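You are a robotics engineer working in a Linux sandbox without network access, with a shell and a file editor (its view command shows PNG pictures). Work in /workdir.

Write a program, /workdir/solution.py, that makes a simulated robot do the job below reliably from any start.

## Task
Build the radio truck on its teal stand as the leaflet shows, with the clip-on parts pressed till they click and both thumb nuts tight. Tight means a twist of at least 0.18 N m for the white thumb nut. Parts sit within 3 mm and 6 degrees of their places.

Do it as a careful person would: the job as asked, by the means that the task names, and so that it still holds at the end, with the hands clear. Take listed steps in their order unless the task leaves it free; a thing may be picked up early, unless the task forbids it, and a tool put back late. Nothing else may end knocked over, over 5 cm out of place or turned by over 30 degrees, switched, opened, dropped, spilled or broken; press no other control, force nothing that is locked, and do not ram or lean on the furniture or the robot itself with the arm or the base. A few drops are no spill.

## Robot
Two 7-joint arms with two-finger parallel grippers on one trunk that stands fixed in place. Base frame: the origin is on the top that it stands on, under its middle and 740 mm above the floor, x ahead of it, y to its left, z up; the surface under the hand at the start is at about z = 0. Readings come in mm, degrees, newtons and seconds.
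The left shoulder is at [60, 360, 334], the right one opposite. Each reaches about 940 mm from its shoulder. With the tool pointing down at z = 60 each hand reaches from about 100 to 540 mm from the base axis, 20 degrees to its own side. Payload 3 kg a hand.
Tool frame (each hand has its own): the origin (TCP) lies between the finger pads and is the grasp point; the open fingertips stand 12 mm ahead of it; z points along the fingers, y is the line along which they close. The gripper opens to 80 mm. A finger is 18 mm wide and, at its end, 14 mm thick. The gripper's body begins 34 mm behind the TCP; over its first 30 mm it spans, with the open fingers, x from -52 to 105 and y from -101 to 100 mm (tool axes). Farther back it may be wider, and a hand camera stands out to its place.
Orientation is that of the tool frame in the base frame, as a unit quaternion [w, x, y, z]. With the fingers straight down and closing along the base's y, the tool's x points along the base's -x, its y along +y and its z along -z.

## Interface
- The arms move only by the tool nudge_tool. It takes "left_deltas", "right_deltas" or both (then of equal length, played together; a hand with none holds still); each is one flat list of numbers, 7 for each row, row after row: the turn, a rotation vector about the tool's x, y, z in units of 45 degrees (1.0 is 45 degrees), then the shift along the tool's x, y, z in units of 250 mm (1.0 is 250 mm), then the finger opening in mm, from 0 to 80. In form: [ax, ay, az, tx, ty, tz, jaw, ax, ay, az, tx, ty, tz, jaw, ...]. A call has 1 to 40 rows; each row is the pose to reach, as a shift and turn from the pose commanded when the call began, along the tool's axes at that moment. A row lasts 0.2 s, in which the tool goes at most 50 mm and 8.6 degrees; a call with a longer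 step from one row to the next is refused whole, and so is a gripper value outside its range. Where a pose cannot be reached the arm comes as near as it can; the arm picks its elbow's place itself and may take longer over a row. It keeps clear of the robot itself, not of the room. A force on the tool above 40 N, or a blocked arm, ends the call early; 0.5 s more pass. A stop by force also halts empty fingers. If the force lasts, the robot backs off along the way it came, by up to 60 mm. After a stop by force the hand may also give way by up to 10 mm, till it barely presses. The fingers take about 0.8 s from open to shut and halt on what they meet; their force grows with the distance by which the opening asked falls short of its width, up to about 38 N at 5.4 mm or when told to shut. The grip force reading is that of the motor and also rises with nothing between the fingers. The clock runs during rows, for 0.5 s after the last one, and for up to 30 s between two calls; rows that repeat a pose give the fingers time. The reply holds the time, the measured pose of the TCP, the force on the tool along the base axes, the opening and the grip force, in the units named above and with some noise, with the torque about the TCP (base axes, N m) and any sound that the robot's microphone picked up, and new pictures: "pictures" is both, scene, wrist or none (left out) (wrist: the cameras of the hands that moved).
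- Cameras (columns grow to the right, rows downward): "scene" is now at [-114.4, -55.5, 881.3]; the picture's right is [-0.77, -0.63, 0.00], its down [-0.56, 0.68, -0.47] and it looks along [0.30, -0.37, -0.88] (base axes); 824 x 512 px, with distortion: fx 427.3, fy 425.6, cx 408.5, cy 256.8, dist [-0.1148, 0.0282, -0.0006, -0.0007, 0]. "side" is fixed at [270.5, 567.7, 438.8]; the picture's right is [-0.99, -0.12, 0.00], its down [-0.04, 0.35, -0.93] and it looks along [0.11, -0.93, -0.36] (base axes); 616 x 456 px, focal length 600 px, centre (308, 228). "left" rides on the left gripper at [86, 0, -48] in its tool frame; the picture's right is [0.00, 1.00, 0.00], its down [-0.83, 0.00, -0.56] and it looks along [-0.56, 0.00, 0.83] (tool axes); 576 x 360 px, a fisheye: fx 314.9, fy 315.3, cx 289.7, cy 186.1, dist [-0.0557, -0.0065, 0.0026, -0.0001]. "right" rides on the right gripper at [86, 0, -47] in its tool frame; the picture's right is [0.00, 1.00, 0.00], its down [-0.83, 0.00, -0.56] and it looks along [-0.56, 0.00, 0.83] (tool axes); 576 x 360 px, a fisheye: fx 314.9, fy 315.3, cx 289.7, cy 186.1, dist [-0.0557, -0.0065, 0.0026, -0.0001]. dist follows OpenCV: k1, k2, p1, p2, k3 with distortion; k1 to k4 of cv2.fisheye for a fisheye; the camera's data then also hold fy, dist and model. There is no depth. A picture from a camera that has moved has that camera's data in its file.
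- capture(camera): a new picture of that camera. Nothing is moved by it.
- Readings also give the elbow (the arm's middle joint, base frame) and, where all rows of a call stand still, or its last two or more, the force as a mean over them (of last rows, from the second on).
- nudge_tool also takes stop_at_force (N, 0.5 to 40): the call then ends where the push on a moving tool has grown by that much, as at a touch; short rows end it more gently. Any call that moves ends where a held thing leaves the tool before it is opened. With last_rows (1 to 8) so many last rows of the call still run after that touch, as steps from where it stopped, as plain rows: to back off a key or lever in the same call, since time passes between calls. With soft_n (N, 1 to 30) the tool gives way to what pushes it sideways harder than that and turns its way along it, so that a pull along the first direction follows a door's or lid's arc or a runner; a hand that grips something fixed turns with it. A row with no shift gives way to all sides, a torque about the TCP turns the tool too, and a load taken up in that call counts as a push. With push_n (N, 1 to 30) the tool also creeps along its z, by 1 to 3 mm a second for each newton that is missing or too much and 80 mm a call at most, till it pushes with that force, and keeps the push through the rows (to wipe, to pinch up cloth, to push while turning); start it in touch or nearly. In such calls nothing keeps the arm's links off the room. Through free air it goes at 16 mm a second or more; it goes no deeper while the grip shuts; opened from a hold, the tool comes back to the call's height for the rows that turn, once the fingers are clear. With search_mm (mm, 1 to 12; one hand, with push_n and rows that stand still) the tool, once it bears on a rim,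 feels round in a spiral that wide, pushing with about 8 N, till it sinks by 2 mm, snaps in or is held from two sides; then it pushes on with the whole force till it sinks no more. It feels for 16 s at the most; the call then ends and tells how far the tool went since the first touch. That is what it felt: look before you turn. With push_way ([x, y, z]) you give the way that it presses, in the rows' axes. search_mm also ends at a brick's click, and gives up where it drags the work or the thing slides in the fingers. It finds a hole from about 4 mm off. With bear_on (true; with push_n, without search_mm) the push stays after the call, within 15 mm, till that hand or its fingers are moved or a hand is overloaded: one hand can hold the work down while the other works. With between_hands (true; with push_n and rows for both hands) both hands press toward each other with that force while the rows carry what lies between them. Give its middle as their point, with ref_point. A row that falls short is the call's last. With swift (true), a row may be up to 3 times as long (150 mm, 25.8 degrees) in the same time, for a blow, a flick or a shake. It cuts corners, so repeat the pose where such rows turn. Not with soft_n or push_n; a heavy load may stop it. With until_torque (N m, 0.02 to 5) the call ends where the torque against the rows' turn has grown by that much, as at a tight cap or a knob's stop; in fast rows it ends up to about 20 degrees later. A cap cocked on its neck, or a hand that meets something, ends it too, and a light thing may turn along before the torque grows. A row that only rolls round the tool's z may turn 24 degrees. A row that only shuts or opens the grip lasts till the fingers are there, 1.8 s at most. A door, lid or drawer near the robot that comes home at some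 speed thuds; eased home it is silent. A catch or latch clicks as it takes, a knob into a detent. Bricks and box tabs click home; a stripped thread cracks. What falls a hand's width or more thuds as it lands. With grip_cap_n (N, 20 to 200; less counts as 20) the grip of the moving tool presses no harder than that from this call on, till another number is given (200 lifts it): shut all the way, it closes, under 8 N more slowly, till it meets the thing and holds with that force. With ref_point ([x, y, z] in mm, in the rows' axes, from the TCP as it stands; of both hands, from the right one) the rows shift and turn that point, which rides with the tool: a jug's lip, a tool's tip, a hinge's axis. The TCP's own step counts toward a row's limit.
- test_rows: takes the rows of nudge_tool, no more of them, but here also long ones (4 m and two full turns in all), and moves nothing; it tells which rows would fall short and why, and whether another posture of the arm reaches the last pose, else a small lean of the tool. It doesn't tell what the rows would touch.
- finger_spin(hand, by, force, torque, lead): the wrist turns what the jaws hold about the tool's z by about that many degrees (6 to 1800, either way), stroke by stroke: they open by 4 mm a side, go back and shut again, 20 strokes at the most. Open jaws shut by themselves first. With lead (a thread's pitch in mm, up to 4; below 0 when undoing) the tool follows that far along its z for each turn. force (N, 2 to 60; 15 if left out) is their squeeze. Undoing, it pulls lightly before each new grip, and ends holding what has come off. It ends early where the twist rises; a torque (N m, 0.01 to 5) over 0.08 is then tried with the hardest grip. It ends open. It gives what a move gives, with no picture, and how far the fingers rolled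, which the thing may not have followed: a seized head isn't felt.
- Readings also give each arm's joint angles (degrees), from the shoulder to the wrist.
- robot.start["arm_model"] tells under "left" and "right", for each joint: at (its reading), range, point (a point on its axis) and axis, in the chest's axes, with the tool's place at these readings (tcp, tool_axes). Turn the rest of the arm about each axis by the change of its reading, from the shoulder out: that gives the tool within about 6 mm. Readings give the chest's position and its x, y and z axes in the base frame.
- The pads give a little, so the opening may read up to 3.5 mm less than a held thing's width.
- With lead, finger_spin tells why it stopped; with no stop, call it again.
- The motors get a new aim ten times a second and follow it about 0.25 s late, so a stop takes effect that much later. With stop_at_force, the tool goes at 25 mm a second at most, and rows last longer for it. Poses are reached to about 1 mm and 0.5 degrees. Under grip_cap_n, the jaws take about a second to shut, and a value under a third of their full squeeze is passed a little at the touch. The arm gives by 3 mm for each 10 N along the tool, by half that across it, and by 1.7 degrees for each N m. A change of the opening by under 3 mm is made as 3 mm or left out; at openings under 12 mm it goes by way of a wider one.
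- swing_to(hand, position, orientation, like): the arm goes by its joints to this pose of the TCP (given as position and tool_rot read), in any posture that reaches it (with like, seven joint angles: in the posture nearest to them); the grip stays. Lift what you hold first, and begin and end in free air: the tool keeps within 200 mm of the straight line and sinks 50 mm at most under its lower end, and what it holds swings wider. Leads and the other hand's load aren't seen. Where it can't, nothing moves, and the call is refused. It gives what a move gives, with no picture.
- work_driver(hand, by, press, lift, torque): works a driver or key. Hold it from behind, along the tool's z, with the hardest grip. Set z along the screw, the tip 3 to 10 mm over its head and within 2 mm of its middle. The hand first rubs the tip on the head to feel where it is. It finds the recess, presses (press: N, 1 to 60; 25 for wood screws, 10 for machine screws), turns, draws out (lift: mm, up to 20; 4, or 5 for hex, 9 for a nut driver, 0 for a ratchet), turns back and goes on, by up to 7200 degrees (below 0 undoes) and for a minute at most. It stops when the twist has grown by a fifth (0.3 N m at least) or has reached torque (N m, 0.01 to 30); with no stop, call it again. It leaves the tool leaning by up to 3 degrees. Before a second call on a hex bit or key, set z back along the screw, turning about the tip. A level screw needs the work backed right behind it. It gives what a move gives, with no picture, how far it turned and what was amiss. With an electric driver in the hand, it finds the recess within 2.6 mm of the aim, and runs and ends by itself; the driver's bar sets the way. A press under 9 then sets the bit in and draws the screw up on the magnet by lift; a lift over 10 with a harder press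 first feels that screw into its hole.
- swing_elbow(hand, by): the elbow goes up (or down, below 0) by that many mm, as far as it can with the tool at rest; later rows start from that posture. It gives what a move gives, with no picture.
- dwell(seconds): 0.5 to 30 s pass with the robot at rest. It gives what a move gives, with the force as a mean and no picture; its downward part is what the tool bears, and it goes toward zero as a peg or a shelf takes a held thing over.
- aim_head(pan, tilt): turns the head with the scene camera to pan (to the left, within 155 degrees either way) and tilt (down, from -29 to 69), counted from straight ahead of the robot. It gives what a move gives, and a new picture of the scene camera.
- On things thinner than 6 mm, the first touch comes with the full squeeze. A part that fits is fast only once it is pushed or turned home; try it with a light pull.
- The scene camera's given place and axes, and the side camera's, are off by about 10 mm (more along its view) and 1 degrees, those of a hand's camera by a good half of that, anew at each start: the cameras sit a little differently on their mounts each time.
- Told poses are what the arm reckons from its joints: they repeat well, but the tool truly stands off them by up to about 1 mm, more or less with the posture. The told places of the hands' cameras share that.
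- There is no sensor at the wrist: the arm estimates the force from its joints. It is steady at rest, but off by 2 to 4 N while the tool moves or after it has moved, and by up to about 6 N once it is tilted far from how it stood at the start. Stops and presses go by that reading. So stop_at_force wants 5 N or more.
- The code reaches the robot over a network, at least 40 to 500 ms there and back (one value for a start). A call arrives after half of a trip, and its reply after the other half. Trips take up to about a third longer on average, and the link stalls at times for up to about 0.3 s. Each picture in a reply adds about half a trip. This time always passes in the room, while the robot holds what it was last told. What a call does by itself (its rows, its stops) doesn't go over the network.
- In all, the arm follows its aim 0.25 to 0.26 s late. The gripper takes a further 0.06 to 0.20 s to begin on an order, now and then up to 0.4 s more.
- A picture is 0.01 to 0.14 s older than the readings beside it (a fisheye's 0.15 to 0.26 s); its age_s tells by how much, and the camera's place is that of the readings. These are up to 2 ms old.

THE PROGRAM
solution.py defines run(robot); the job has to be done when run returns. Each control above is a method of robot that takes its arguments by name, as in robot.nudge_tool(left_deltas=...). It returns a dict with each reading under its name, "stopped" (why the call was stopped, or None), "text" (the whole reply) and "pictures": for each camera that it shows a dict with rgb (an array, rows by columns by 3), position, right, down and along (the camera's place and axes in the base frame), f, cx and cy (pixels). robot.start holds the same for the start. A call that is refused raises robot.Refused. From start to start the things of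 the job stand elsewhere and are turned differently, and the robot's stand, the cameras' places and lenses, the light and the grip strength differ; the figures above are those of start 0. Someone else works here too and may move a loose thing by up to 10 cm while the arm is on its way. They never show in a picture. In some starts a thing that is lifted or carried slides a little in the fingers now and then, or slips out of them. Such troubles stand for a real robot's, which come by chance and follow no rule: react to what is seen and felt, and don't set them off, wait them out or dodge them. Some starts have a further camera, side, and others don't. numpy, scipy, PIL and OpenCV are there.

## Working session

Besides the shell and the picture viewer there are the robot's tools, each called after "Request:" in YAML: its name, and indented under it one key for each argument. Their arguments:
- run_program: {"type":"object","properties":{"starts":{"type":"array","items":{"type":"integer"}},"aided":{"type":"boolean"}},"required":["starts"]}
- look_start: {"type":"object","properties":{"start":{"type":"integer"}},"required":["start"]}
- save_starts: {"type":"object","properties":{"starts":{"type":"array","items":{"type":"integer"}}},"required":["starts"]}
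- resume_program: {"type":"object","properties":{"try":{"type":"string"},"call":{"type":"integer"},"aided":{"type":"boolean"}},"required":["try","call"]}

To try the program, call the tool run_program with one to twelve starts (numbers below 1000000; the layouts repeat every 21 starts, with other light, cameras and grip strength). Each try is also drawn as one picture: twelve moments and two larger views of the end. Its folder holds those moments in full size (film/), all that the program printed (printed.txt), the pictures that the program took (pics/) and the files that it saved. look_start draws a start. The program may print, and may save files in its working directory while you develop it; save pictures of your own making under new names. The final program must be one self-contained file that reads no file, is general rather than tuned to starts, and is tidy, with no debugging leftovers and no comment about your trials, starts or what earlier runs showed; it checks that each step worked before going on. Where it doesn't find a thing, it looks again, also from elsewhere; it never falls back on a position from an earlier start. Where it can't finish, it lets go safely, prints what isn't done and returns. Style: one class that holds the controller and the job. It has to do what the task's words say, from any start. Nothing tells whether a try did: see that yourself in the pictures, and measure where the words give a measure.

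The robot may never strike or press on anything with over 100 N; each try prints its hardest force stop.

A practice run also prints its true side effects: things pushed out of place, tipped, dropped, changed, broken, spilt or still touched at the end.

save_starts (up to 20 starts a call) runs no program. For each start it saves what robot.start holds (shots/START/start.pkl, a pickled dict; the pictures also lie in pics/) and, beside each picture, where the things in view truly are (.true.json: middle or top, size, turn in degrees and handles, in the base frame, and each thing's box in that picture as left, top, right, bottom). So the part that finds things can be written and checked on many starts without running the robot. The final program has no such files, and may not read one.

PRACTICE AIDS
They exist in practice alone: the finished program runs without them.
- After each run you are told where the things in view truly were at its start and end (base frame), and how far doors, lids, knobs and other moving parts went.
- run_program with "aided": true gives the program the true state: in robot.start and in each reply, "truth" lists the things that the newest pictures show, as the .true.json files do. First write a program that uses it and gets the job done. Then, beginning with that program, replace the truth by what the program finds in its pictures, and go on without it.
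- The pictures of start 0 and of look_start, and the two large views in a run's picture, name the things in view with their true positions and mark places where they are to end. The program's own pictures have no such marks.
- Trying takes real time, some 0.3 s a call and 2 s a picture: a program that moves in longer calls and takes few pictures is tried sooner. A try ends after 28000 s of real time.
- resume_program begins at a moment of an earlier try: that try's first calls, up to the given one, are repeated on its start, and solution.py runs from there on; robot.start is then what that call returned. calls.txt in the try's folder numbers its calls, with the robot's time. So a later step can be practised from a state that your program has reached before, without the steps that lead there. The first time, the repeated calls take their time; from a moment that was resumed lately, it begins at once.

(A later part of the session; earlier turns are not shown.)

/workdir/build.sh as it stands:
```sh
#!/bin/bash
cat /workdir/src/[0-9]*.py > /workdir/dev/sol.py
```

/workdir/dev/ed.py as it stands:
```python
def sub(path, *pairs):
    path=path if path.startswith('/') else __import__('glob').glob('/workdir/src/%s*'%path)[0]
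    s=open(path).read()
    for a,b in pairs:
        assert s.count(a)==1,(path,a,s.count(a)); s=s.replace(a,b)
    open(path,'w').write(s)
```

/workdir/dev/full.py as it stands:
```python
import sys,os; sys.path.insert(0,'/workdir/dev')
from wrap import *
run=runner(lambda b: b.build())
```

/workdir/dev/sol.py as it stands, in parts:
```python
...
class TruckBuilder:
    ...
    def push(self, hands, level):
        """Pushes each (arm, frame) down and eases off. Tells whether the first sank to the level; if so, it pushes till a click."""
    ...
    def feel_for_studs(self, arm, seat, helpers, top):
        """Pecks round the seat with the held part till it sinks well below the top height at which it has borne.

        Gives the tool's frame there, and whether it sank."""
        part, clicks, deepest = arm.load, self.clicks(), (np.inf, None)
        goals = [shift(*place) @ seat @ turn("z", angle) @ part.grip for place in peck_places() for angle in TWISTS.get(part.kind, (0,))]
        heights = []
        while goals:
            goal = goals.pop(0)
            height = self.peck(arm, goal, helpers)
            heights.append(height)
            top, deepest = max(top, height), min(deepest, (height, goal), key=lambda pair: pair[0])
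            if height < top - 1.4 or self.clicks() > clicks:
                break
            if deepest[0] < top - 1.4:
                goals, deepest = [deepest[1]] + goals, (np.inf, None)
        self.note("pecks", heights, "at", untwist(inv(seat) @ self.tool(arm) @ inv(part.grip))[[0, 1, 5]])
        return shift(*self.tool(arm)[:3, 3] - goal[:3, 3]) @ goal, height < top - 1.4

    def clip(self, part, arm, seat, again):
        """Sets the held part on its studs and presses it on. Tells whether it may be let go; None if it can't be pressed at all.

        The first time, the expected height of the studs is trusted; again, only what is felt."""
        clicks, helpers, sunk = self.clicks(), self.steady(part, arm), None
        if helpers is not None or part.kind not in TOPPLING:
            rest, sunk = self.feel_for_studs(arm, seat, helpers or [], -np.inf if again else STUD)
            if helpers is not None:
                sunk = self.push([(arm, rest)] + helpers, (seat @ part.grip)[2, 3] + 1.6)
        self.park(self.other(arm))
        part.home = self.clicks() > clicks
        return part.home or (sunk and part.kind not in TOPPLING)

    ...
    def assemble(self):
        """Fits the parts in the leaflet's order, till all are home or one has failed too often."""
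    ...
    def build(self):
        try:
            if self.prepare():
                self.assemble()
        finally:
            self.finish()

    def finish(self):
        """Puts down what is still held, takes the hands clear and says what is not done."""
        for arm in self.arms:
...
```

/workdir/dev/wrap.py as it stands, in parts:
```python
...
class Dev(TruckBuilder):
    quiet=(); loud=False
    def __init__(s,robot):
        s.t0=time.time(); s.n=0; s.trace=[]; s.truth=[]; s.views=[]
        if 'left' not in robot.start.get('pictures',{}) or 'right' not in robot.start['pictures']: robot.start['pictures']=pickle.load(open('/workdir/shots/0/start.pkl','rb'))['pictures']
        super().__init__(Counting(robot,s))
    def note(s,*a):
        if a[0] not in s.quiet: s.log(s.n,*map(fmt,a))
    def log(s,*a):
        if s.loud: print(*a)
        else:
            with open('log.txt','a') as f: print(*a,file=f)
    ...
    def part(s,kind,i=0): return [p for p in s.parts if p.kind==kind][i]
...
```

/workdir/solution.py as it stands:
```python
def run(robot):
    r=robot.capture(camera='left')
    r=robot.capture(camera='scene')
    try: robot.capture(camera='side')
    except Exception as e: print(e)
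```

```bash
cd /workdir; cat dev/lg.sh; grep -n "^[0-9]* --" runs/067_start42/log.txt | cut -c1-60 | awk '{printf "%s | ", $0} END {print ""}' | cut -c1-2500
```

```text
#!/bin/bash
# lg.sh RUN_startS from to : log lines without routine ones
awk -v a=${2:-0} -v b=${3:-99999} '$1>=a && $1<=b' /workdir/runs/$1*/log.txt | grep -v "^[0-9]* \(carrier\|tipped\|spin\|sink\|shut\|pushed\|steady\|--\) " | grep -v " grip .* $" | grep -v "heard: snap\|stopped nudge row .*touch\|stopped finge" | awk '!($2=="place" && $(NF-7)+0>0.5)' | awk '!($2=="inspect" && $(NF-7)+0<2.5 && $(NF-6)+0>0.5)' | cut -c1-${W:-150}
59:329 -- chassis 1 532s | 90:389 -- chassis 2 609s | 99:432 -- chassis 3 671s | 115:474 -- motor 1 725s | 128:510 -- battery 1 759s | 148:560 -- receiver 1 822s | 159:597 -- receiver 2 858s | 171:625 -- geared axle 1 890s | 184:654 -- plain axle 1 921s | 197:685 -- bumper 1 950s | 209:720 -- bull bar 1 987s | 225:770 -- body 1 1040s | 252:839 -- spare wheel 1 1124s | 266:876 -- nut 1 1153s | 283:914 -- nut 1 1279s | 300:954 -- roll bar 1 1436s | 316:1001 -- seat 1 1507s | 335:1053 -- exhaust 1 1598s | 346:1079 -- aerial 1 1628s | 367:1165 -- aerial 2 1813s | 372:1193 -- aerial 3 1839s | 384:1217 -- cab 1 1868s | 394:1248 -- cab 2 1904s | 406:1284 -- beacon 1 1955s | 421:1316 -- beacon 1 2016s | 439:1370 -- beacon 2 2128s | 456:1420 -- beacon 3 2229s | 
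```

```bash
cd /workdir; cat src/55_find.py
```

```text
    # ------------------------------------------------------------ keeping track of the parts

    def open_table(self, chart, border):
        points = np.dstack([chart.grid, np.full(chart.seen.shape, 5)])
        free = depths(self.easel, points.reshape(-1, 3)).min(1).reshape(chart.seen.shape) > 0
        return free & (points[..., 1] > self.wall - 10) & (points[..., 1] < border)

    def listed(self, places, kind, frame):
        """Whether this place of a part is among the (kind, frame) pairs."""
        shape = self.kit[kind]
        return any(each == kind and norm(apply(place - frame, shape.middle)) < 4
                   and min(apart(place, turned)[1] for turned in frame @ shape.symmetries) < 15 for each, place in places)

    def doubt(self, kind, frame, earlier):
        """How much speaks against a find: it reaches into the leaflet, has been looked for there in vain, has another side up
        than before, or the earlier pictures show it there already although no such part lay there."""
        shape = self.kit[kind]
        middle = apply(frame, shape.middle)
        if (depths(self.easel, apply(frame, shape.skin[::3])).min(1) < -4).mean() > 0.15:
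            return 1
        if self.listed(self.phantoms, kind, frame):
            return 0.5
        ups = [part.frame[2, :3] for part in self.parts if part.kind == kind and part.state == "lost" and part.frame is not None]
        turned = 0.12 * all(((frame @ shape.symmetries)[:, 2, :3] @ up).max() < 0.9 for up in ups) - 0.04 if ups else 0
        if any(each is shape and norm(apply(place, shape.middle) - middle) < 25 for each, place in self.first_places):
            return turned
        return turned + max(0, support(best_views(earlier, middle, 4), shape, frame, self.first_places)[0] - 0.12) * 2

    def assign(self, chart, views, border, tumbled, earlier=()):
        """Gives the lost parts the places at which the chart shows them."""
        kinds, allowed = [part.kind for part in self.parts if part.state == "lost"], self.open_table(chart, border)
        for kind, frame, merit in find_parts(chart, views, self.kit, kinds, self.things(), allowed, tumbled,
                                             lambda kind, frame: self.doubt(kind, frame, earlier)):
            part = next(part for part in self.parts if part.kind == kind and part.state == "lost")
            if tumbled or merit < 0.8:
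                self.note("found", kind, merit, apply(frame, part.shape.middle), frame[2, :3])
            part.frame, part.state = frame, "loose"
            part.views = best_views(views, apply(frame, part.shape.middle), 5)
        self.sort_axles()

    def sort_axles(self):
        """Swaps the axles' places if the gear is seen on the one taken for the plain one."""
        geared, plain = axles = [part for part in self.parts if part.kind in AXLES]
        if geared.state == plain.state == "loose":
            frames = [right_way(axle.views, geared.shape, axle.frame, self.things(axle)) for axle in axles]
            gears = [mark_support(axle.views, geared.shape, frame, self.things(axle)) for axle, frame in zip(axles, frames)]
            self.note("gears", gears)
            if gears[1] > gears[0] + 0.2:
                plain.frame, geared.frame = frames
                plain.views, geared.views = geared.views, plain.views

    def take_stock(self):
        """Finds the wall, the leaflets and the parts."""
        views = self.look_round()
        x, y = self.stand.frame[:2, 3]
        chart = make_map(views, (-30, y - 620), (x + 340, y + 470))
        self.set_room(find_wall(chart, y - 450) or self.wall, find_easels(chart, x + 150) or [(x + 170, -1500, 1500)], self.border)
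        for step, (kind, carrier, place) in enumerate(STEPS):
            carrier = next(part for part in self.parts + [self.stand] if part.kind == carrier)
            self.parts.append(Record(kind=kind, shape=self.kit[kind], carrier=carrier, seat=shift(*place), step=step,
                                     state="lost", home=False, frame=None, tries=0, vouched=False))
        self.assign(chart, views, self.border - 15, False)
        self.first_views, self.first_places = views, self.things()

    def seek(self, part):
        """Looks for a lost part round where it was last seen, then all over the table. Tells whether it was found."""
        if part.frame is not None and part.carrier.state == "fitted" and apart(part.frame, self.seat_frame(part))[0] < 90:
            self.inspect(part, [])
        x, y = self.stand.frame[:2, 3]
        whole = np.array([-30, self.wall - 60]), np.array([x + 340, self.border + 220])
        areas = [(*whole, 340), (*whole, 260)]
        if part.frame is not None:
            middle = apply(part.frame, part.shape.middle)[:2]
            areas.insert(0, (middle - 125 - part.shape.radius, middle + 125 + part.shape.radius, 250))
        for low, high, distance in areas:
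            if part.state != "lost":
                break
            cells, views = self.table_cells(low, high), []
            wanted = np.full(len(cells), 3.5)
            for arm in self.by_reach((low + high) / 2):
                if np.maximum(wanted, 0).sum() > 0.3 * len(cells):
                    views += self.survey(arm, cells, wanted, distance)
            self.review(views)
            self.assign(make_map(views, low, high, self.truck()), views, self.border + 220, True,
                        self.first_views if distance != 260 and part.frame is not None else ())
            self.note("seek", part.kind, len(views), [each.kind for each in self.parts if each.state == "lost"])
        if part.state == "lost":
            self.phantoms = [(kind, frame) for kind, frame in self.phantoms if kind != part.kind]
        return part.state != "lost"

    def review(self, views):
        """Counts those loose parts as lost that the pictures should show and do not."""
        for part in self.parts:
            near = part.state == "loose" and best_views(views, apply(part.frame, part.shape.middle), 4)
            if near and support(near, part.shape, part.frame, self.things(part))[1] > 60:
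                merit = merit_of(near, part.shape, settle(near, part.shape, part.frame, self.things(part)), self.things(part))
                if merit < 0.5:
                    self.note("review", part.kind, merit)
                if merit < 0.28:
                    part.state = "lost"

    def check_place(self, part, views):
        """Refits a loose part to new pictures. Tells whether it still lies about where it was thought to; else it is lost.

        A single picture has to show it well if it was just put there, and counts for nothing against a place found twice."""
        others, single = self.things(part), len(views) == 1
        least = (0.5 if single and not part.views else 0.4) - 0.1 * bool(part.shape.gleam)
        if support(views, part.shape, part.frame, others)[1] < 15:
            return True
        frame = pin_down(views, part.shape, part.frame, others, 6, 0.04)
        merit = merit_of(views, part.shape, frame, others)
        if merit_of(part.views, part.shape, frame, others) > merit_of(part.views, part.shape, part.frame, others) - 0.25:
            views = part.views[-6:] + views
            frame = pin_down(views, part.shape, frame, others, 1.5, 0.02)
        self.note("place", part.kind, merit, untwist(inv(part.frame) @ frame), len(views))
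        if merit < least and not (single and self.listed(self.missed, part.kind, part.frame)):
            part.state = "lost"
            (self.missed if single else self.phantoms).append((part.kind, part.frame))
            return False
        frame = right_way(views, part.shape, frame, others, part.frame[2, :3])
        part.frame, part.views = min(frame @ part.shape.symmetries, key=lambda each: apart(each, part.frame)[1]), views
        return True

    def check_grip(self, arm, knocked=False):
        """Takes a picture, and follows the held part if it has slid in the fingers, by its weight or by a knock."""
        part, view = arm.load, self.look(arm)
        slide = track(view, part.marks, 30 if knocked else 5, self.truck())
        if not np.allclose(slide, np.eye(4)):
            self.note("SLID", untwist(slide)[[0, 2, 4]])
        part.grip = part.grip @ inv(slide)
        part.marks = imprint(view, part.shape, view.tool @ inv(part.grip), self.truck())
        view.blockers.append((part.shape, view.tool @ inv(part.grip)))
        return view

    def locate(self, part, views):
        """The frame of the part's carrier as the pictures show it and all that is clipped to it, and how sure that is."""
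        carrier = part.carrier
        group = [carrier] + [each for each in self.parts if each.home and each.carrier is carrier and each.kind in CLIPPED]
        members = [(each.shape, each.seat if each is not carrier else np.eye(4)) for each in group]
        frame, sure = pin_group(views, members, shift(*np.mean([view.offset for view in views], 0)) @ carrier.frame, self.things(*group))
        self.note("carrier", untwist(inv(carrier.frame) @ frame), sure, support(views, carrier.shape, frame, self.things(carrier))[1])
        return frame, sure

    def sight(self, part, arm, views):
        """The seat to aim at: its place from the pictures, its height as known. None if the truck seems to be gone.

        Also follows the truck's play on the stand's pins, and the arm's own offset."""
        carrier, (frame, sure) = part.carrier, self.locate(part, views)
        if sure > 0.3:
            arm.offset = (arm.offset + (frame - carrier.frame)[:3, 3] * [1, 1, 0]) / 2
        if sure > 0.3 and carrier.kind in ("chassis", "body"):
            turning = self.stand.frame @ turn("z", 0.3 * untwist(inv(carrier.frame) @ frame)[5]) @ inv(self.stand.frame)
            for each in self.parts:
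                each.frame = turning @ each.frame if each.state == "fitted" else each.frame
        share, count = support(views, carrier.shape, frame, self.things(carrier))
        if max(share, sure) < 0.17 and count > 200 and part.step and not part.vouched:
            self.suspect = part
            return None
        return shift(z=self.seat_frame(part)[2, 3] - (frame @ part.seat)[2, 3]) @ frame @ part.seat

    def check_truck(self):
        """Looks whether the truck still stands as it should. If not, its chassis is to be fitted again, with what is clipped to it."""
        chassis, part, self.suspect = self.parts[0], self.suspect, None
        self.inspect(chassis, [])
        part.vouched = chassis.home
        for each in self.parts[1:] if not chassis.home else ():
            if each.state == "fitted":
                each.home = each.home and each.kind in CLIPPED
                each.state = "riding" if each.home else "lost"

    def tipped(self, part, seat, view):
        """Whether the picture shows the truck tipped over the stand's edge toward the held part's seat."""
        correction, scores = seat @ inv(self.seat_frame(part)), []
        view.blockers.append((part.shape, view.tool @ inv(part.grip)))
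        angles = np.array([angle for angle in np.arange(-7.5, 8, 0.5) if angle * part.seat[0, 3] >= 0])
        for angle in angles:
            edge = self.stand.frame @ shift(42 * np.sign(angle), 0, 33)
            truck = [(shape, correction @ edge @ turn("y", angle) @ inv(edge) @ frame) for shape, frame in self.truck()]
            scores.append(sum(np.prod(support([view], *member, truck[:index] + truck[index + 1:], 0.4))
                              for index, member in enumerate(truck)))
        self.note("tipped", np.round(scores[::2]).astype(int).tolist())
        return np.max(scores, where=abs(angles) > 1.7, initial=0) > 1.2 * np.max(scores, where=abs(angles) < 1.2, initial=0) + 10

    def inspect(self, part, views):
        """Makes sure that a part is on its seat, from more sides if these pictures leave doubt.

        If it is not, it counts as loose where it is seen, or as lost."""
        others, slack = self.things(part), 8 if part.kind == "nut" else 5.5 if part.kind in CLIPPED else 3.5
        for closely in (False, True):
            views = self.look_closely(part) if closely else views
            if not views:
                continue
            seat = self.locate(part, views)[0] @ part.seat
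            frame, merit = find_near(views, part.shape, seat, others)
            play = np.clip(untwist(inv(seat) @ frame), -1.5, 1.5) * [1, 1, 0, 0, 0, 1]
            out = depths(part.shape, apply(inv(seat @ twist(play)) @ frame, part.shape.corners)).min(1).max()
            self.note("inspect", part.kind, out, merit, untwist(inv(seat) @ frame))
            if out < slack and merit > (0.3 if closely else 0.4):
                part.frame, part.state = self.seat_frame(part), "fitted"
                part.home = part.home or part.kind not in CLIPPED + ("nut",)
                return
            part.frame, part.state, part.views = frame, "loose" if merit > 0.45 else "lost", views
        part.home = False
```

```bash
cd /workdir; W=170 dev/lg.sh 067_start42 1079 1500; awk '$1>=1165 && $1<=1460' runs/067_start42/log.txt | grep "pushed\|shut\|snap" | cut -c1-120
```

```text
1079 == aerial left 0.21 [0 0 90 0 0 0] 8.00 4.00 [0 0]
1100 pecks [2.07] at [0.0 0.0 0.0] [0.7 -0.3 -0.0]
1122 pecks [2.0 2.1 4.6 4.8 4.7 4.5 4.8 4.7 4.6 4.8 4.8 4.9 4.7 4.7 4.5 4.6 0.7] at [-0.8 -3.1 -0.0] [-0.4 -2.8 -0.0]
1150 pecks [0.3 0.4 0.5 0.4 0.5 0.3 0.4 0.5 0.4 0.2 0.6 0.3 0.4 0.7 0.2 0.3 0.9 0.3 0.3 0.5 0.4] at [0.0 0.0 0.0] [0.7 0.7 -0.0]
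1156 put back
1165 == aerial left 0.21 [0 0 90 0 0 0] 8.00 4.00 [0 0]
1167 place aerial 0.19 [2.1 -6.5 0.0 -0.1 0.0 -0.3] 1
1193 found aerial 1.17 [208.0 -48.6 45.4] [0.0 0.0 1.0]
1193 seek aerial 13 []
1193 == aerial left 0.21 [0 0 90 0 0 0] 8.00 4.00 [0 0]
1211 pecks [1.78] at [0.0 0.0 0.0] [0.5 -0.0 -0.0]
1217 == cab left 0.41 [-9 0 32 0 -8 0] 8.00 4.00 [7 7]
1240   short left [325.0 -292.3 116.8] [-0.0 -0.3 3.5] 0.50 [67 39 1 97 4 37 -25] []
1240 put back
1248 == cab left 1.24 [4 0 41 -13 0 180] 8.00 4.00 [7 7]
1278 pecks [1.38] at [0.0 0.0 0.0] [0.1 0.2 0.0]
1284 == beacon left 0.63 [0 0 15 0 0 0] 8.00 4.00 [0 0]
1302 pecks [1.97] at [0.0 0.0 0.0] [0.3 0.1 -0.0]
1310 pecks [1.9 4.6 1.9] at [0.0 0.0 0.0] [0.3 0.3 0.0]
1316 == beacon left 0.28 [0 0 15 0 0 0] 8.00 4.00 [0 0]
1338 pecks [2.5 2.7 5.3 2.5] at [0.0 0.0 0.0] [0.6 0.1 -0.0]
1347 pecks [2.4 2.4 5.2 2.4] at [0.0 0.0 0.0] [0.3 0.0 0.0]
1357 pecks [2.6 2.3 2.5 5.2 2.4] at [1.1 -1.1 -0.0] [1.0 -0.8 0.0]
1361 put back
1370 == beacon left 0.41 [0 0 15 0 0 0] 8.00 4.00 [0 0]
1388 pecks [4.40 2.20] at [1.1 1.1 -0.0] [1.2 0.9 -0.0]
1399 pecks [3.8 3.9 5.0 5.0 3.9 2.2] at [1.5 -0.4 0.0] [1.5 -0.1 -0.0]
1408 pecks [2.3 3.9 3.9 2.2] at [0.4 -1.5 0.0] [1.0 -0.7 0.0]
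1412 put back
1420 == beacon left 0.42 [0 0 15 0 0 0] 8.00 4.00 [0 0]
1439 pecks [2.36 2.16] at [-1.1 1.1 0.0] [-1.4 1.7 0.0]
1199 shut 5.00 5.80 40.50 [0.3 -0.2 0.2 0.1 -0.1 -0.1]
1212 pushed [0.7 -1.5 -0.2] 12.20
1213    heard: snap
1213 pushed [0.8 -1.9 -1.6] 14.60
1232 shut 53.00 53.60 39.60 [0.1 0.3 -0.5 0.1 0.2 0.1]
1266 shut 53.20 53.60 40.00 [0.4 0.2 0.5 0.2 -0.0 -0.2]
1279 pushed [0.5 -0.9 -0.2] 15.20
1280    heard: snap
1280 pushed [0.1 -0.4 -1.4] 19.40
1290 shut 13.80 14.60 40.00 [0.1 0.2 -0.6 0.1 0.0 -0.0]
1303 pushed [-0.1 -0.5 -0.3] 16.10
1311 pushed [-0.1 -0.2 -0.3] 17.80
1312    heard: snap
1312 pushed [-0.1 -0.5 -1.0] 22.30
1323 shut 14.00 14.60 39.90 [-0.4 0.1 -0.2 -0.2 0.1 0.3]
1339 pushed [1.1 0.0 -0.2] 15.90
1348 pushed [0.4 -0.2 -0.3] 15.00
1358 pushed [1.2 0.1 -0.3] 14.30
1376 shut 14.00 14.60 40.30 [-0.1 0.0 -0.4 0.1 -0.0 0.2]
1389 pushed [0.9 0.2 -0.1] 15.50
1400 pushed [0.3 -0.6 -0.2] 14.10
1409 pushed [0.4 -0.8 -0.2] 14.60
1426 shut 14.00 14.60 39.40 [-0.5 -0.2 -0.3 -0.0 -0.1 -0.0]
1440    heard: snap
1440 pushed [1.0 0.0 -1.2] 14.30
```

```bash
cd /workdir; cat dev/ed.py; cat src/50_robot.py
```

```text
def sub(path, *pairs):
    path=path if path.startswith('/') else __import__('glob').glob('/workdir/src/%s*'%path)[0]
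    s=open(path).read()
    for a,b in pairs:
        assert s.count(a)==1,(path,a,s.count(a)); s=s.replace(a,b)
    open(path,'w').write(s)


# ---------------------------------------------------------------- the controller and the job

PARK = np.array([0.0, -15, 0, 60, 0, 90, 0])
FLOOR = 90
EFFORT = np.array([1, 1, 0.8, 0.7, 0.4, 0.4, 0.25])


class TruckBuilder:
    def __init__(self, robot):
        self.robot, self.state, self.sounds = robot, dict(robot.start), []
        self.dice = np.random.default_rng(0)
        self.kit = make_kit()
        self.mounts, self.screens = make_hull(mount_solids() + barred_solids(100)), make_hull(mount_solids())
        self.holds = {kind: make_holds(self.kit[kind], pinches) for kind, pinches in PINCHES.items()}
        self.parts, self.stand, self.failures, self.missed, self.phantoms = [], None, [], [], []
        self.first_views, self.first_places, self.suspect = [], [], None
        self.set_room(-500, [(480, -1500, 1500)], 2000)
        self.arms = [self.make_arm(name) for name in ("left", "right")]

    def make_arm(self, name):
        chain = make_chain(self.robot.start, name)
        arm = Record(name=name, chain=chain, balls=arm_balls(chain), jaw=80.0, correction=np.eye(4), load=None,
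                     top=0, slant=np.zeros(2), offset=np.zeros(3), calibrated=False)
        arm.aim = self.tool(arm)
        arm.camera = inv(arm.aim) @ make_view(self.robot.start["pictures"][name], np.eye(4)).told
        return arm

    # ------------------------------------------------------------ single calls

    def call(self, control, **arguments):
        """Works a control. Raises InterruptedError if a held part has left the fingers."""
        try:
            reply = getattr(self.robot, control)(**arguments)
        except self.robot.Refused:
            reply = {"stopped": "refused", "text": ""}
        self.state.update(reply)
        self.sounds += [line for line in reply["text"].splitlines() if line.startswith("heard")]
        for arm in self.arms:
            if arm.load and "left the tool" in (reply["stopped"] or ""):
                self.state.update(self.robot.nudge_tool(pictures="none", **{arm.name + "_deltas": [0] * 14}))
            if arm.load and self.state[arm.name + "_gripper_width"] < 2:
                part, arm.load, arm.aim = arm.load, None, self.tool(arm)
                part.frame, part.state = arm.aim @ inv(part.grip), "lost"
                raise InterruptedError(f"The {part.kind} slipped out of the fingers.")
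        return reply

    def clicks(self):
        return sum("snap" in sound or "click" in sound for sound in self.sounds)

    def tool(self, arm):
        frame = shift(*self.state[arm.name + "_position"])
        frame[:3, :3] = Rotation.from_quat(np.roll(self.state[arm.name + "_tool_rot"], -1)).as_matrix()
        return frame

    def joints(self, arm):
        return np.array(self.state[arm.name + "_joint angles"], float)

    def other(self, arm):
        return self.arms[arm is self.arms[0]]

    def play(self, ways, pictures="none", **options):
        """Plays a list of tool frames for each (arm, frames) pair, all in one call."""
        for arm, frames in ways:
            steps = [untwist(inv(arm.aim) @ frame) for frame in frames]
            options[arm.name + "_deltas"] = [float(v) for step in steps for v in (*step[3:] / 45, *step[:3] / 250, arm.jaw)]
        reply = self.call("nudge_tool", pictures=pictures, **options)
        for arm, frames in ways:
            arm.aim = self.tool(arm) if reply["stopped"] or "short by" in reply["text"] else frames[-1]
        return reply

    def glide(self, arm, goal, pace=40, rest=0, **options):
        """Moves the tool straight to the goal through free air, by at most pace a row. Tells whether it got there."""
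        for _ in range(4):
            distance, angle = apart(arm.aim, goal)
            count = int(max(distance / pace, angle / 7.5)) + 1
            frames = list(between(arm.aim, goal, np.arange(1, count + 1) / count)) + [goal] * rest
            self.play([(arm, frames[:40])], **options)
            if count <= 40 or arm.aim is not frames[39]:
                break
        return self.arrived(arm, goal)

    def arrived(self, arm, goal):
        """Whether the tool stands at the goal. If it is farther from its aim than the arm gives, it has lost that aim."""
        if max(np.divide(apart(self.tool(arm), arm.aim), (12, 5))) > 1:
            arm.aim = self.tool(arm)
        return max(np.divide(apart(self.tool(arm), goal), (3, 2))) < 1

    def set_jaw(self, arm, opening):
        arm.jaw = float(np.clip(opening, 0, 80))
        self.play([(arm, [arm.aim] * 2)])
        return self.state[arm.name + "_gripper_width"]

    def look(self, arm):
        picture = self.play([(arm, [arm.aim] * 2)], pictures="wrist")["pictures"][arm.name]
        view = make_view(picture, arm.correction)
        view.tool, view.opening, view.offset = self.tool(arm), self.state[arm.name + "_gripper_width"], arm.offset
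        view.blockers = [(self.screens, np.eye(4))]
        for each in self.arms:
            solids = hand_solids(self.state[each.name + "_gripper_width"])
            hand = make_hull(solids[:5] if each is arm else solids)
            hand.planes[:, 3] -= 1.5
            view.blockers.append((hand, self.tool(each)))
        return view

    # ------------------------------------------------------------ travel

    def things(self, *without):
        """The (shape, frame) pairs of the stand and of the parts that lie about or are fitted."""
        return [(part.shape, part.frame) for part in self.parts + [self.stand]
                if part and part.state in ("loose", "fitted") and not any(part is each for each in without)]

    def truck(self):
        """The (shape, frame) pairs of the fitted parts."""
        return [(part.shape, part.frame) for part in self.parts if part.state == "fitted"]

    def gauge(self, arm, load=None, low=False, neighbour=None):
        """A function that gives, for postures, the arm's room to the surroundings and to the robot itself.

        load is a (shape, frame in the tool) pair. With low, the hand may come near the table and the parts."""
        balls, other = arm.balls, self.other(arm)
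        if load:
            centres, radii = cover(apply(arm.chain.tool @ load[1], load[0].skin))
            balls = Record(link=np.r_[balls.link, np.full(len(radii), 7)], centre=np.vstack([balls.centre, centres]),
                           radius=np.r_[balls.radius, radii])
        fixed = ball_centres(other.chain, other.balls, self.joints(other) if neighbour is None else neighbour)[0]
        outer, inner, far = balls.link >= 2, balls.link <= 2, balls.link >= 5
        high = outer & ((balls.link < 6) | (balls.radius > 45)) if low else outer
        tree = cKDTree(np.vstack([apply(frame, shape.skin[::5]) for shape, frame in self.things()] + [[0, 0, -1000]]))

        def measure(joints):
            centres = ball_centres(arm.chain, balls, joints)
            flat, size = centres.reshape(-1, 3), centres.shape[:2]
            room = np.minimum(depths(self.easel, flat).min(1), flat[:, 1] - self.wall).reshape(size) - balls.radius
            parts = tree.query(centres[:, high], distance_upper_bound=90)[0]
            ground = np.minimum(parts - 8, centres[:, high, 2] - (20 if low else FLOOR)) - balls.radius[high]
            body = np.minimum((cdist(flat, fixed) - other.balls.radius - 10).min(1).reshape(size),
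                              depths(self.mounts, flat).min(1).reshape(size) + np.where(high, 0, 30))
            own = norm(centres[:, far, None] - centres[:, None, inner], axis=3) - balls.radius[inner]
            return (np.minimum(room[:, high].min(1), ground.min(1)),
                    np.minimum((body - balls.radius)[:, outer].min(1), (own.min(2) - balls.radius[far]).min(1)))

        return measure

    def route(self, arm, goal, measure):
        """Postures that lead from the present one to the goal along clear straight lines, or None."""
        start, limits = self.joints(arm), arm.chain.limits
        ends = np.array([start, goal])
        slack, wanted = np.minimum(*measure(ends)) - 3, 18 if arm.load else 10

        def clear(one, other):
            shares = np.linspace(0, 1, int(abs((other - one) * EFFORT).max() / 2) + 3)[:, None]
            line = one + shares * (other - one)
            away = abs((line[:, None] - ends) * EFFORT).max(2)
            return (np.minimum(*measure(line)) > np.minimum((slack + 0.6 * away).min(1), wanted)).all()

        if clear(start, goal):
            return [goal]
        shares = self.dice.dirichlet([0.5, 0.5, 0.25], 240)
        spread = self.dice.normal(size=(240, 7)) * self.dice.uniform(2, 22, (240, 1)) / np.sqrt(EFFORT)
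        nodes = np.clip(shares @ [start, goal, PARK] + spread, limits[:, 0] + 8, limits[:, 1] - 8)
        nodes = np.vstack([ends, nodes[np.minimum(*measure(nodes)) > wanted + 10]])
        costs, checked = cdist(nodes * EFFORT, nodes * EFFORT) + 8, set()
        costs[0, 1] = 0
        for _ in range(400):
            before = dijkstra(costs, indices=0, return_predecessors=True)[1]
            if before[1] < 0:
                break
            path = [1]
            while path[0]:
                path.insert(0, before[path[0]])
            for leg in zip(path, path[1:]):
                if leg not in checked and not clear(*nodes[list(leg)]):
                    costs[leg] = 0
                    break
                checked.add(leg)
            else:
                return list(nodes[path[1:]])
        return None

    def hop(self, arm, posture, roomy):
        """Goes to a near posture: by the joints where there is room, else by rows along the same way."""
        start, goal = self.joints(arm), tool_of(arm.chain, posture)[0]
        orientation = np.roll(Rotation.from_matrix(goal[:3, :3]).as_quat(), 1).tolist()
        if roomy:
            reply = self.call("swing_to", hand=arm.name, position=goal[:3, 3].tolist(), orientation=orientation, like=posture.tolist())
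            if reply["stopped"] != "refused":
                arm.aim = self.tool(arm) if reply["stopped"] else goal
                return self.arrived(arm, goal)
        frames = tool_of(arm.chain, start + np.linspace(0, 1, 300)[:, None] * (posture - start))
        frames[0] = arm.aim
        sizes = np.cumsum([max(np.divide(apart(*pair), (30, 6))) for pair in zip(frames, frames[1:])])
        chosen = list(frames[1:][np.diff(sizes.astype(int), prepend=0) > 0]) + [goal]
        for first in range(0, len(chosen), 20):
            self.play([(arm, chosen[first:first + 20])])
            if arm.aim is not chosen[first:first + 20][-1]:
                break
        return self.arrived(arm, goal)

    def retreat(self, arm):
        """Lifts the hand back to the height from which it came down."""
        for most, pace in ((13, 6), (400, 40)):
            climb = min(most, arm.top - arm.aim[2, 3])
            if climb > 2:
                self.glide(arm, shift(*climb * arm.slant, climb) @ arm.aim, pace)

    def travel(self, arm, posture):
        """Takes the arm, with what it holds, to the posture clear of everything. Tells whether it got there."""
        self.retreat(arm)
        arm.top, arm.slant = 0, np.zeros(2)
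        measure = self.gauge(arm, arm.load and (arm.load.shape, inv(arm.load.grip)))
        for _ in range(3):
            way = self.route(arm, posture, measure)
            if way is None:
                return False
            stops = []
            for one, other in zip([self.joints(arm)] + way, way):
                count = int(abs((other - one) * EFFORT).max() / 48) + 1
                stops += [one + (other - one) * (index + 1) / count for index in range(count)]
            for stop in stops:
                line = np.linspace(self.joints(arm), stop, 8)
                if not self.hop(arm, stop, measure(line)[1].min() > 35) or abs(self.joints(arm) - stop).max() > 25:
                    break
            else:
                return True
        return apart(self.tool(arm), tool_of(arm.chain, posture)[0])[0] < 3

    def hover(self, arm, way):
        """Brings the arm, with the other one out of its way, to where a planned way down begins."""
        self.park(self.other(arm))
        return self.hover_beside(arm, way)

    def hover_beside(self, arm, way):
        if not self.travel(arm, way.hover):
            return self.shun(arm, way)
        arm.top, arm.slant = arm.aim[2, 3], way.slant
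        return True

    def shun(self, arm, way):
        """Notes that a way down has failed, so that later plans prefer another."""
        self.failures.append((arm, way.goal))
        return False

    def park(self, arm):
        return abs(self.joints(arm) - PARK).max() < 5 or self.travel(arm, PARK)

    def postures(self, arm, goals, measure, styles=STYLES):
        """For each goal and style a posture, and what it costs (inf if it does not reach the goal freely)."""
        goals = np.reshape(goals, (-1, 4, 4))
        seeds = seed_postures(arm.chain, goals, styles)
        joints, miss = solve(arm.chain, np.repeat(goals, len(styles), 0), seeds, seeds, margin=5)
        room, robot = measure(joints)
        edge = np.minimum(joints - arm.chain.limits[:, 0], arm.chain.limits[:, 1] - joints).min(1)
        costs = (abs(joints[:, 2]) / 100 + (joints[:, 4] / 220) ** 2 + np.maximum(0, 1 - edge / 15) + np.maximum(0, 1 - room / 30)
                 + 1.5 * np.maximum(0, 1 - robot / 60))
        costs = np.where((miss < 0.5) & (room > 8) & (robot > 12), costs, np.inf)
        return joints.reshape(len(goals), -1, 7), costs.reshape(len(goals), -1)

    def best_postures(self, arm, goals, styles):
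        joints, costs = self.postures(arm, goals, self.gauge(arm), styles)
        return joints[np.arange(len(joints)), costs.argmin(1)], costs.min(1)

    # ------------------------------------------------------------ looking round

    def viewpoint(self, arm, target, distance, yaw, tilt):
        """The tool frame at which the hand's camera looks at the target."""
        frame = turn("z", yaw) @ DOWN @ turn("y", tilt)
        return shift(*(target - apply(frame @ arm.camera, [0, 0, distance]))) @ frame

    def find_stand(self):
        """Places the stand roughly by the head's camera, and the wall and the leaflet by the stand."""
        picture = self.state["pictures"]["scene"]
        for pan in (0, -40, 40, -20, None):
            blob = teal_blob(picture["rgb"])
            if len(blob) > 400:
                way, eye = head_ray(picture, blob.mean(0)), np.array(picture["position"])
                place = eye + way * (15 - eye[2]) / way[2]
                self.set_stand(shift(*place[:2]) @ turn("z", -90))
                return True
            if pan is not None:
                for arm in self.arms:
                    self.park(arm)
                self.call("aim_head", pan=pan, tilt=60)
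                picture = self.state["pictures"]["scene"]
        return False

    def set_stand(self, frame):
        self.stand = Record(kind="stand", shape=self.kit["stand"], frame=frame, state="fitted")
        self.set_room(min(frame[1, 3] - 490, -505), [(frame[0, 3] + 170, -1500, 1500)], frame[1, 3] + 365)

    def set_room(self, wall, feet, border):
        """Sets the y of the wall, the feet of the leaflets and the y from which on the table belongs to other work."""
        backdrop = backdrop_solids(feet, (self.stand.frame[0, 3] if self.stand else 275) + 425)
        self.wall, self.border, self.easel = wall, border, make_hull(backdrop)
        sides = [box(-900, 1500, wall - 900, wall, 0, 390, ""), box(150, 1500, border, border + 900, 0, 30, "")]
        self.fixtures = make_hull(mount_solids() + barred_solids(104) + backdrop + sides)

    def circle(self, arm, target, distance, count):
        """Postures from which the hand's camera sees the target from different sides; the other arm makes way."""
        self.park(self.other(arm))
        goals = np.array([self.viewpoint(arm, target, distance, yaw, tilt) @ shift(y=self.dice.choice(BOTH) * distance / 4)
                          for yaw in range(0, 360, 30) for tilt in (-5, 12, 30)])
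        joints, costs = self.best_postures(arm, goals, STYLES[:3])
        chosen = []
        while len(chosen) < count and np.isfinite(costs).any():
            novelty = [min([apart(goal, goals[i])[1] for i in chosen] + [120]) for goal in goals]
            chosen.append(np.argmin(costs - np.array(novelty) / 25))
            costs[chosen[-1]] = np.inf
        return sorted(joints[chosen], key=lambda posture: posture[6])

    def by_reach(self, point):
        """The arms, the one that gets to the point more easily first."""
        return sorted(self.arms, key=lambda arm: strain(norm(point[:2] - arm.chain.points[0, :2])))

    def look_closely(self, part):
        """Pictures of the part from near by and from several sides."""
        target, views = apply(part.frame, part.shape.middle), []
        for distance in (max(175, 235 - target[2]), 270):
            for arm in self.by_reach(target):
                for posture in self.circle(arm, target, distance, 4) if len(views) < 3 else ():
                    arm.jaw = 80.0
                    if self.travel(arm, posture):
                        views.append(self.look(arm))
        return views

    def calibrate(self, arm):
        """Finds how the hand's camera sits, and where the stand is, from pictures of the stand taken from all round."""
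        views, shape = [], self.stand.shape
        for distance in (235, 275, 315):
            for posture in self.circle(arm, self.stand.frame[:3, 3] + [0, 0, 15], distance, 6):
                self.set_jaw(arm, (80, 50, 20)[len(views) % 3])
                if self.travel(arm, posture):
                    views += [view for view in [self.look(arm)] if len(teal_blob(view.rgb)) > 1500]
            if len(views) >= 4:
                arm.correction, frame = find_mount(views, shape)
                self.note("mount", arm.name, untwist(arm.correction), frame[:3, 3], support(views, shape, frame))
                if support(views, shape, frame)[0] > 0.3:
                    self.other(arm).offset = (self.stand.frame - frame)[:3, 3] * [1, 1, 0] * self.other(arm).calibrated
                    self.set_stand(frame)
                    arm.calibrated = True
                    return views
        return []

    def survey(self, arm, cells, wanted, distance):
        """Takes the pictures that best give each cell of the table its wanted number of views, and counts them off."""
        low, high = cells.min(0), cells.max(0)
        targets = [np.r_[self.dice.uniform(low[:2], high[:2]), 0] for _ in range(70)]
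        goals = np.array([self.viewpoint(arm, target, distance, yaw + self.dice.uniform(-30, 30), self.dice.uniform(8, 36))
                          for target in targets for yaw in (0, 90, 180, 270)])
        self.park(self.other(arm))
        joints, costs = self.best_postures(arm, goals, STYLES[:1])
        goals, joints = goals[costs < 1.2], joints[costs < 1.2]
        view, shares = make_view(self.robot.start["pictures"][arm.name], np.eye(4)), []
        for goal in goals:
            view.frame = goal @ arm.camera
            eye, pixels = view.frame[:3, 3], project(view, cells)
            shown = in_picture(view, pixels, 25) & (pixels[:, 1] < 290) & ~hidden(self.screens, np.eye(4), cells, eye)
            shares.append(shown * np.clip(4.2 - 3 * norm(cells - eye, axis=1) / distance, 0, 1))
        shares, chosen, views = np.reshape(shares, (len(goals), len(cells))), [], []
        while len(goals) and len(chosen) < 14:
            gains = np.minimum(shares, np.maximum(wanted, 0)).sum(1)
            if gains.max() < max(1, 0.012 * len(cells)):
                break
            chosen.append(gains.argmax())
            wanted -= shares[chosen[-1]]
            shares[norm((goals @ arm.camera - goals[chosen[-1]] @ arm.camera)[:, :3, 3], axis=1) < 0.22 * distance] = 0
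        while chosen:
            index = min(chosen, key=lambda i: norm((joints[i] - self.joints(arm)) * EFFORT))
            chosen.remove(index)
            if self.travel(arm, joints[index]):
                views.append(self.look(arm))
        return views

    def table_cells(self, low, high):
        cells = np.mgrid[low[0]:high[0]:30, low[1]:high[1]:30, 5:6].reshape(3, -1).T.astype(float)
        free = (depths(self.screens, cells).min(1) > 15) & (depths(self.easel, cells).min(1) > -90)
        return cells[free & (cells[:, 0] > -20) & (cells[:, 1] > self.wall - 70)]

    def look_round(self):
        """Calibrates both hands' cameras and takes pictures of the whole work area."""
        views = []
        for arm in self.arms:
            views += self.calibrate(arm)
            x, y = self.stand.frame[:2, 3]
            if arm is self.arms[0]:
                cells = self.table_cells((-10, y - 560), (x + 300, y + 430))
                wanted = np.full(len(cells), 2.6)
                near = norm(cells[:, :2] - arm.chain.points[0, :2], axis=1) < 820
                share = wanted * near
                views += self.survey(arm, cells, share, 340)
                wanted = share + wanted * ~near
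            else:
                views += self.survey(arm, cells, wanted, 340)
        return views
```

```bash
cd /workdir/dev; cat > e1.py <<'E'
from ed import sub
sub('75_',
('''        heights = []
''',''),
('''            heights.append(height)
''',''),
('self.note("pecks", heights, "at"','self.note("pecks", "at"'),
('''sunk = self.push([(arm, rest)] + helpers, (seat @ part.grip)[2, 3] + 1.6)''','''sunk = self.push([(arm, rest)] + helpers, np.inf if sunk else (seat @ part.grip)[2, 3] + 1.6)'''),
)
sub('80_',
('''                self.assemble()
        finally:
            self.finish()
''','''                self.assemble()
        except Exception as error:
            print(f"The work had to stop: {error!r}")
            self.note("CRASH", __import__("traceback").format_exc()[-1500:])
        self.finish()
'''))
sub('/workdir/dev/wrap.py',
('''        if a[0] not in s.quiet: s.log(s.n,*map(fmt,a))
''','''        if a[0]=='pecks': a=(a[0],s.pecks,*a[1:]); s.pecks=[]
        if a[0] not in s.quiet: s.log(s.n,*map(fmt,a))
    def peck(s,*a):
        h=super().peck(*a); s.pecks=s.pecks+[h]; return h
'''),
('quiet=(); loud=False','quiet=(); loud=False; pecks=[]'))
E
../py e1.py; cat > ../final.py <<'E'
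"builds solution.py from src without the notes"
import ast,glob,sys
s=''.join(open(f).read() for f in sorted(glob.glob('/workdir/src/[0-9]*.py'))); lines=s.split('\n'); drop=set()
isnote=lambda n:isinstance(n,ast.Expr) and isinstance(n.value,ast.Call) and getattr(n.value.func,'attr','')=='note'
for n in ast.walk(ast.parse(s)):
    if isnote(n) or isinstance(n,ast.If) and not n.orelse and all(map(isnote,n.body)): drop|=set(range(n.lineno-1,n.end_lineno))
out='\n'.join(l for i,l in enumerate(lines) if i not in drop); ast.parse(out); assert 'self.note' not in out and 'self.force' not in out
open(sys.argv[1] if len(sys.argv)>1 else '/workdir/solution.py','w').write(out); print(out.count('\n'),'lines')
E
cd ..; ./build.sh; ./py final.py /tmp/fin.py; python3 -m pyflakes /tmp/fin.py 2>&1 | head; cp dev/full.py solution.py; ps aux --sort=-rss | head -4 | cut -c1-150; free -g | head -2; nproc
```

```text
2653 lines
python3.13: No module named pyflakes
USER       PID %CPU %MEM    VSZ   RSS TTY      STAT START   TIME COMMAND
root         1  0.4  0.3  67752 15404 ?        S<Ll 06:05   3:09 /process_api --firecracker-init --addr 0.0.0.0:2024 --max-ws-buffer-size 32768 --bloc
agent      444  0.0  0.1   6168  5180 ?        Ss   06:05   0:01 bash /dev/fd/3
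               total        used        free      shared  buff/cache   available
Mem:               3           0           3           0           0           3
2
```

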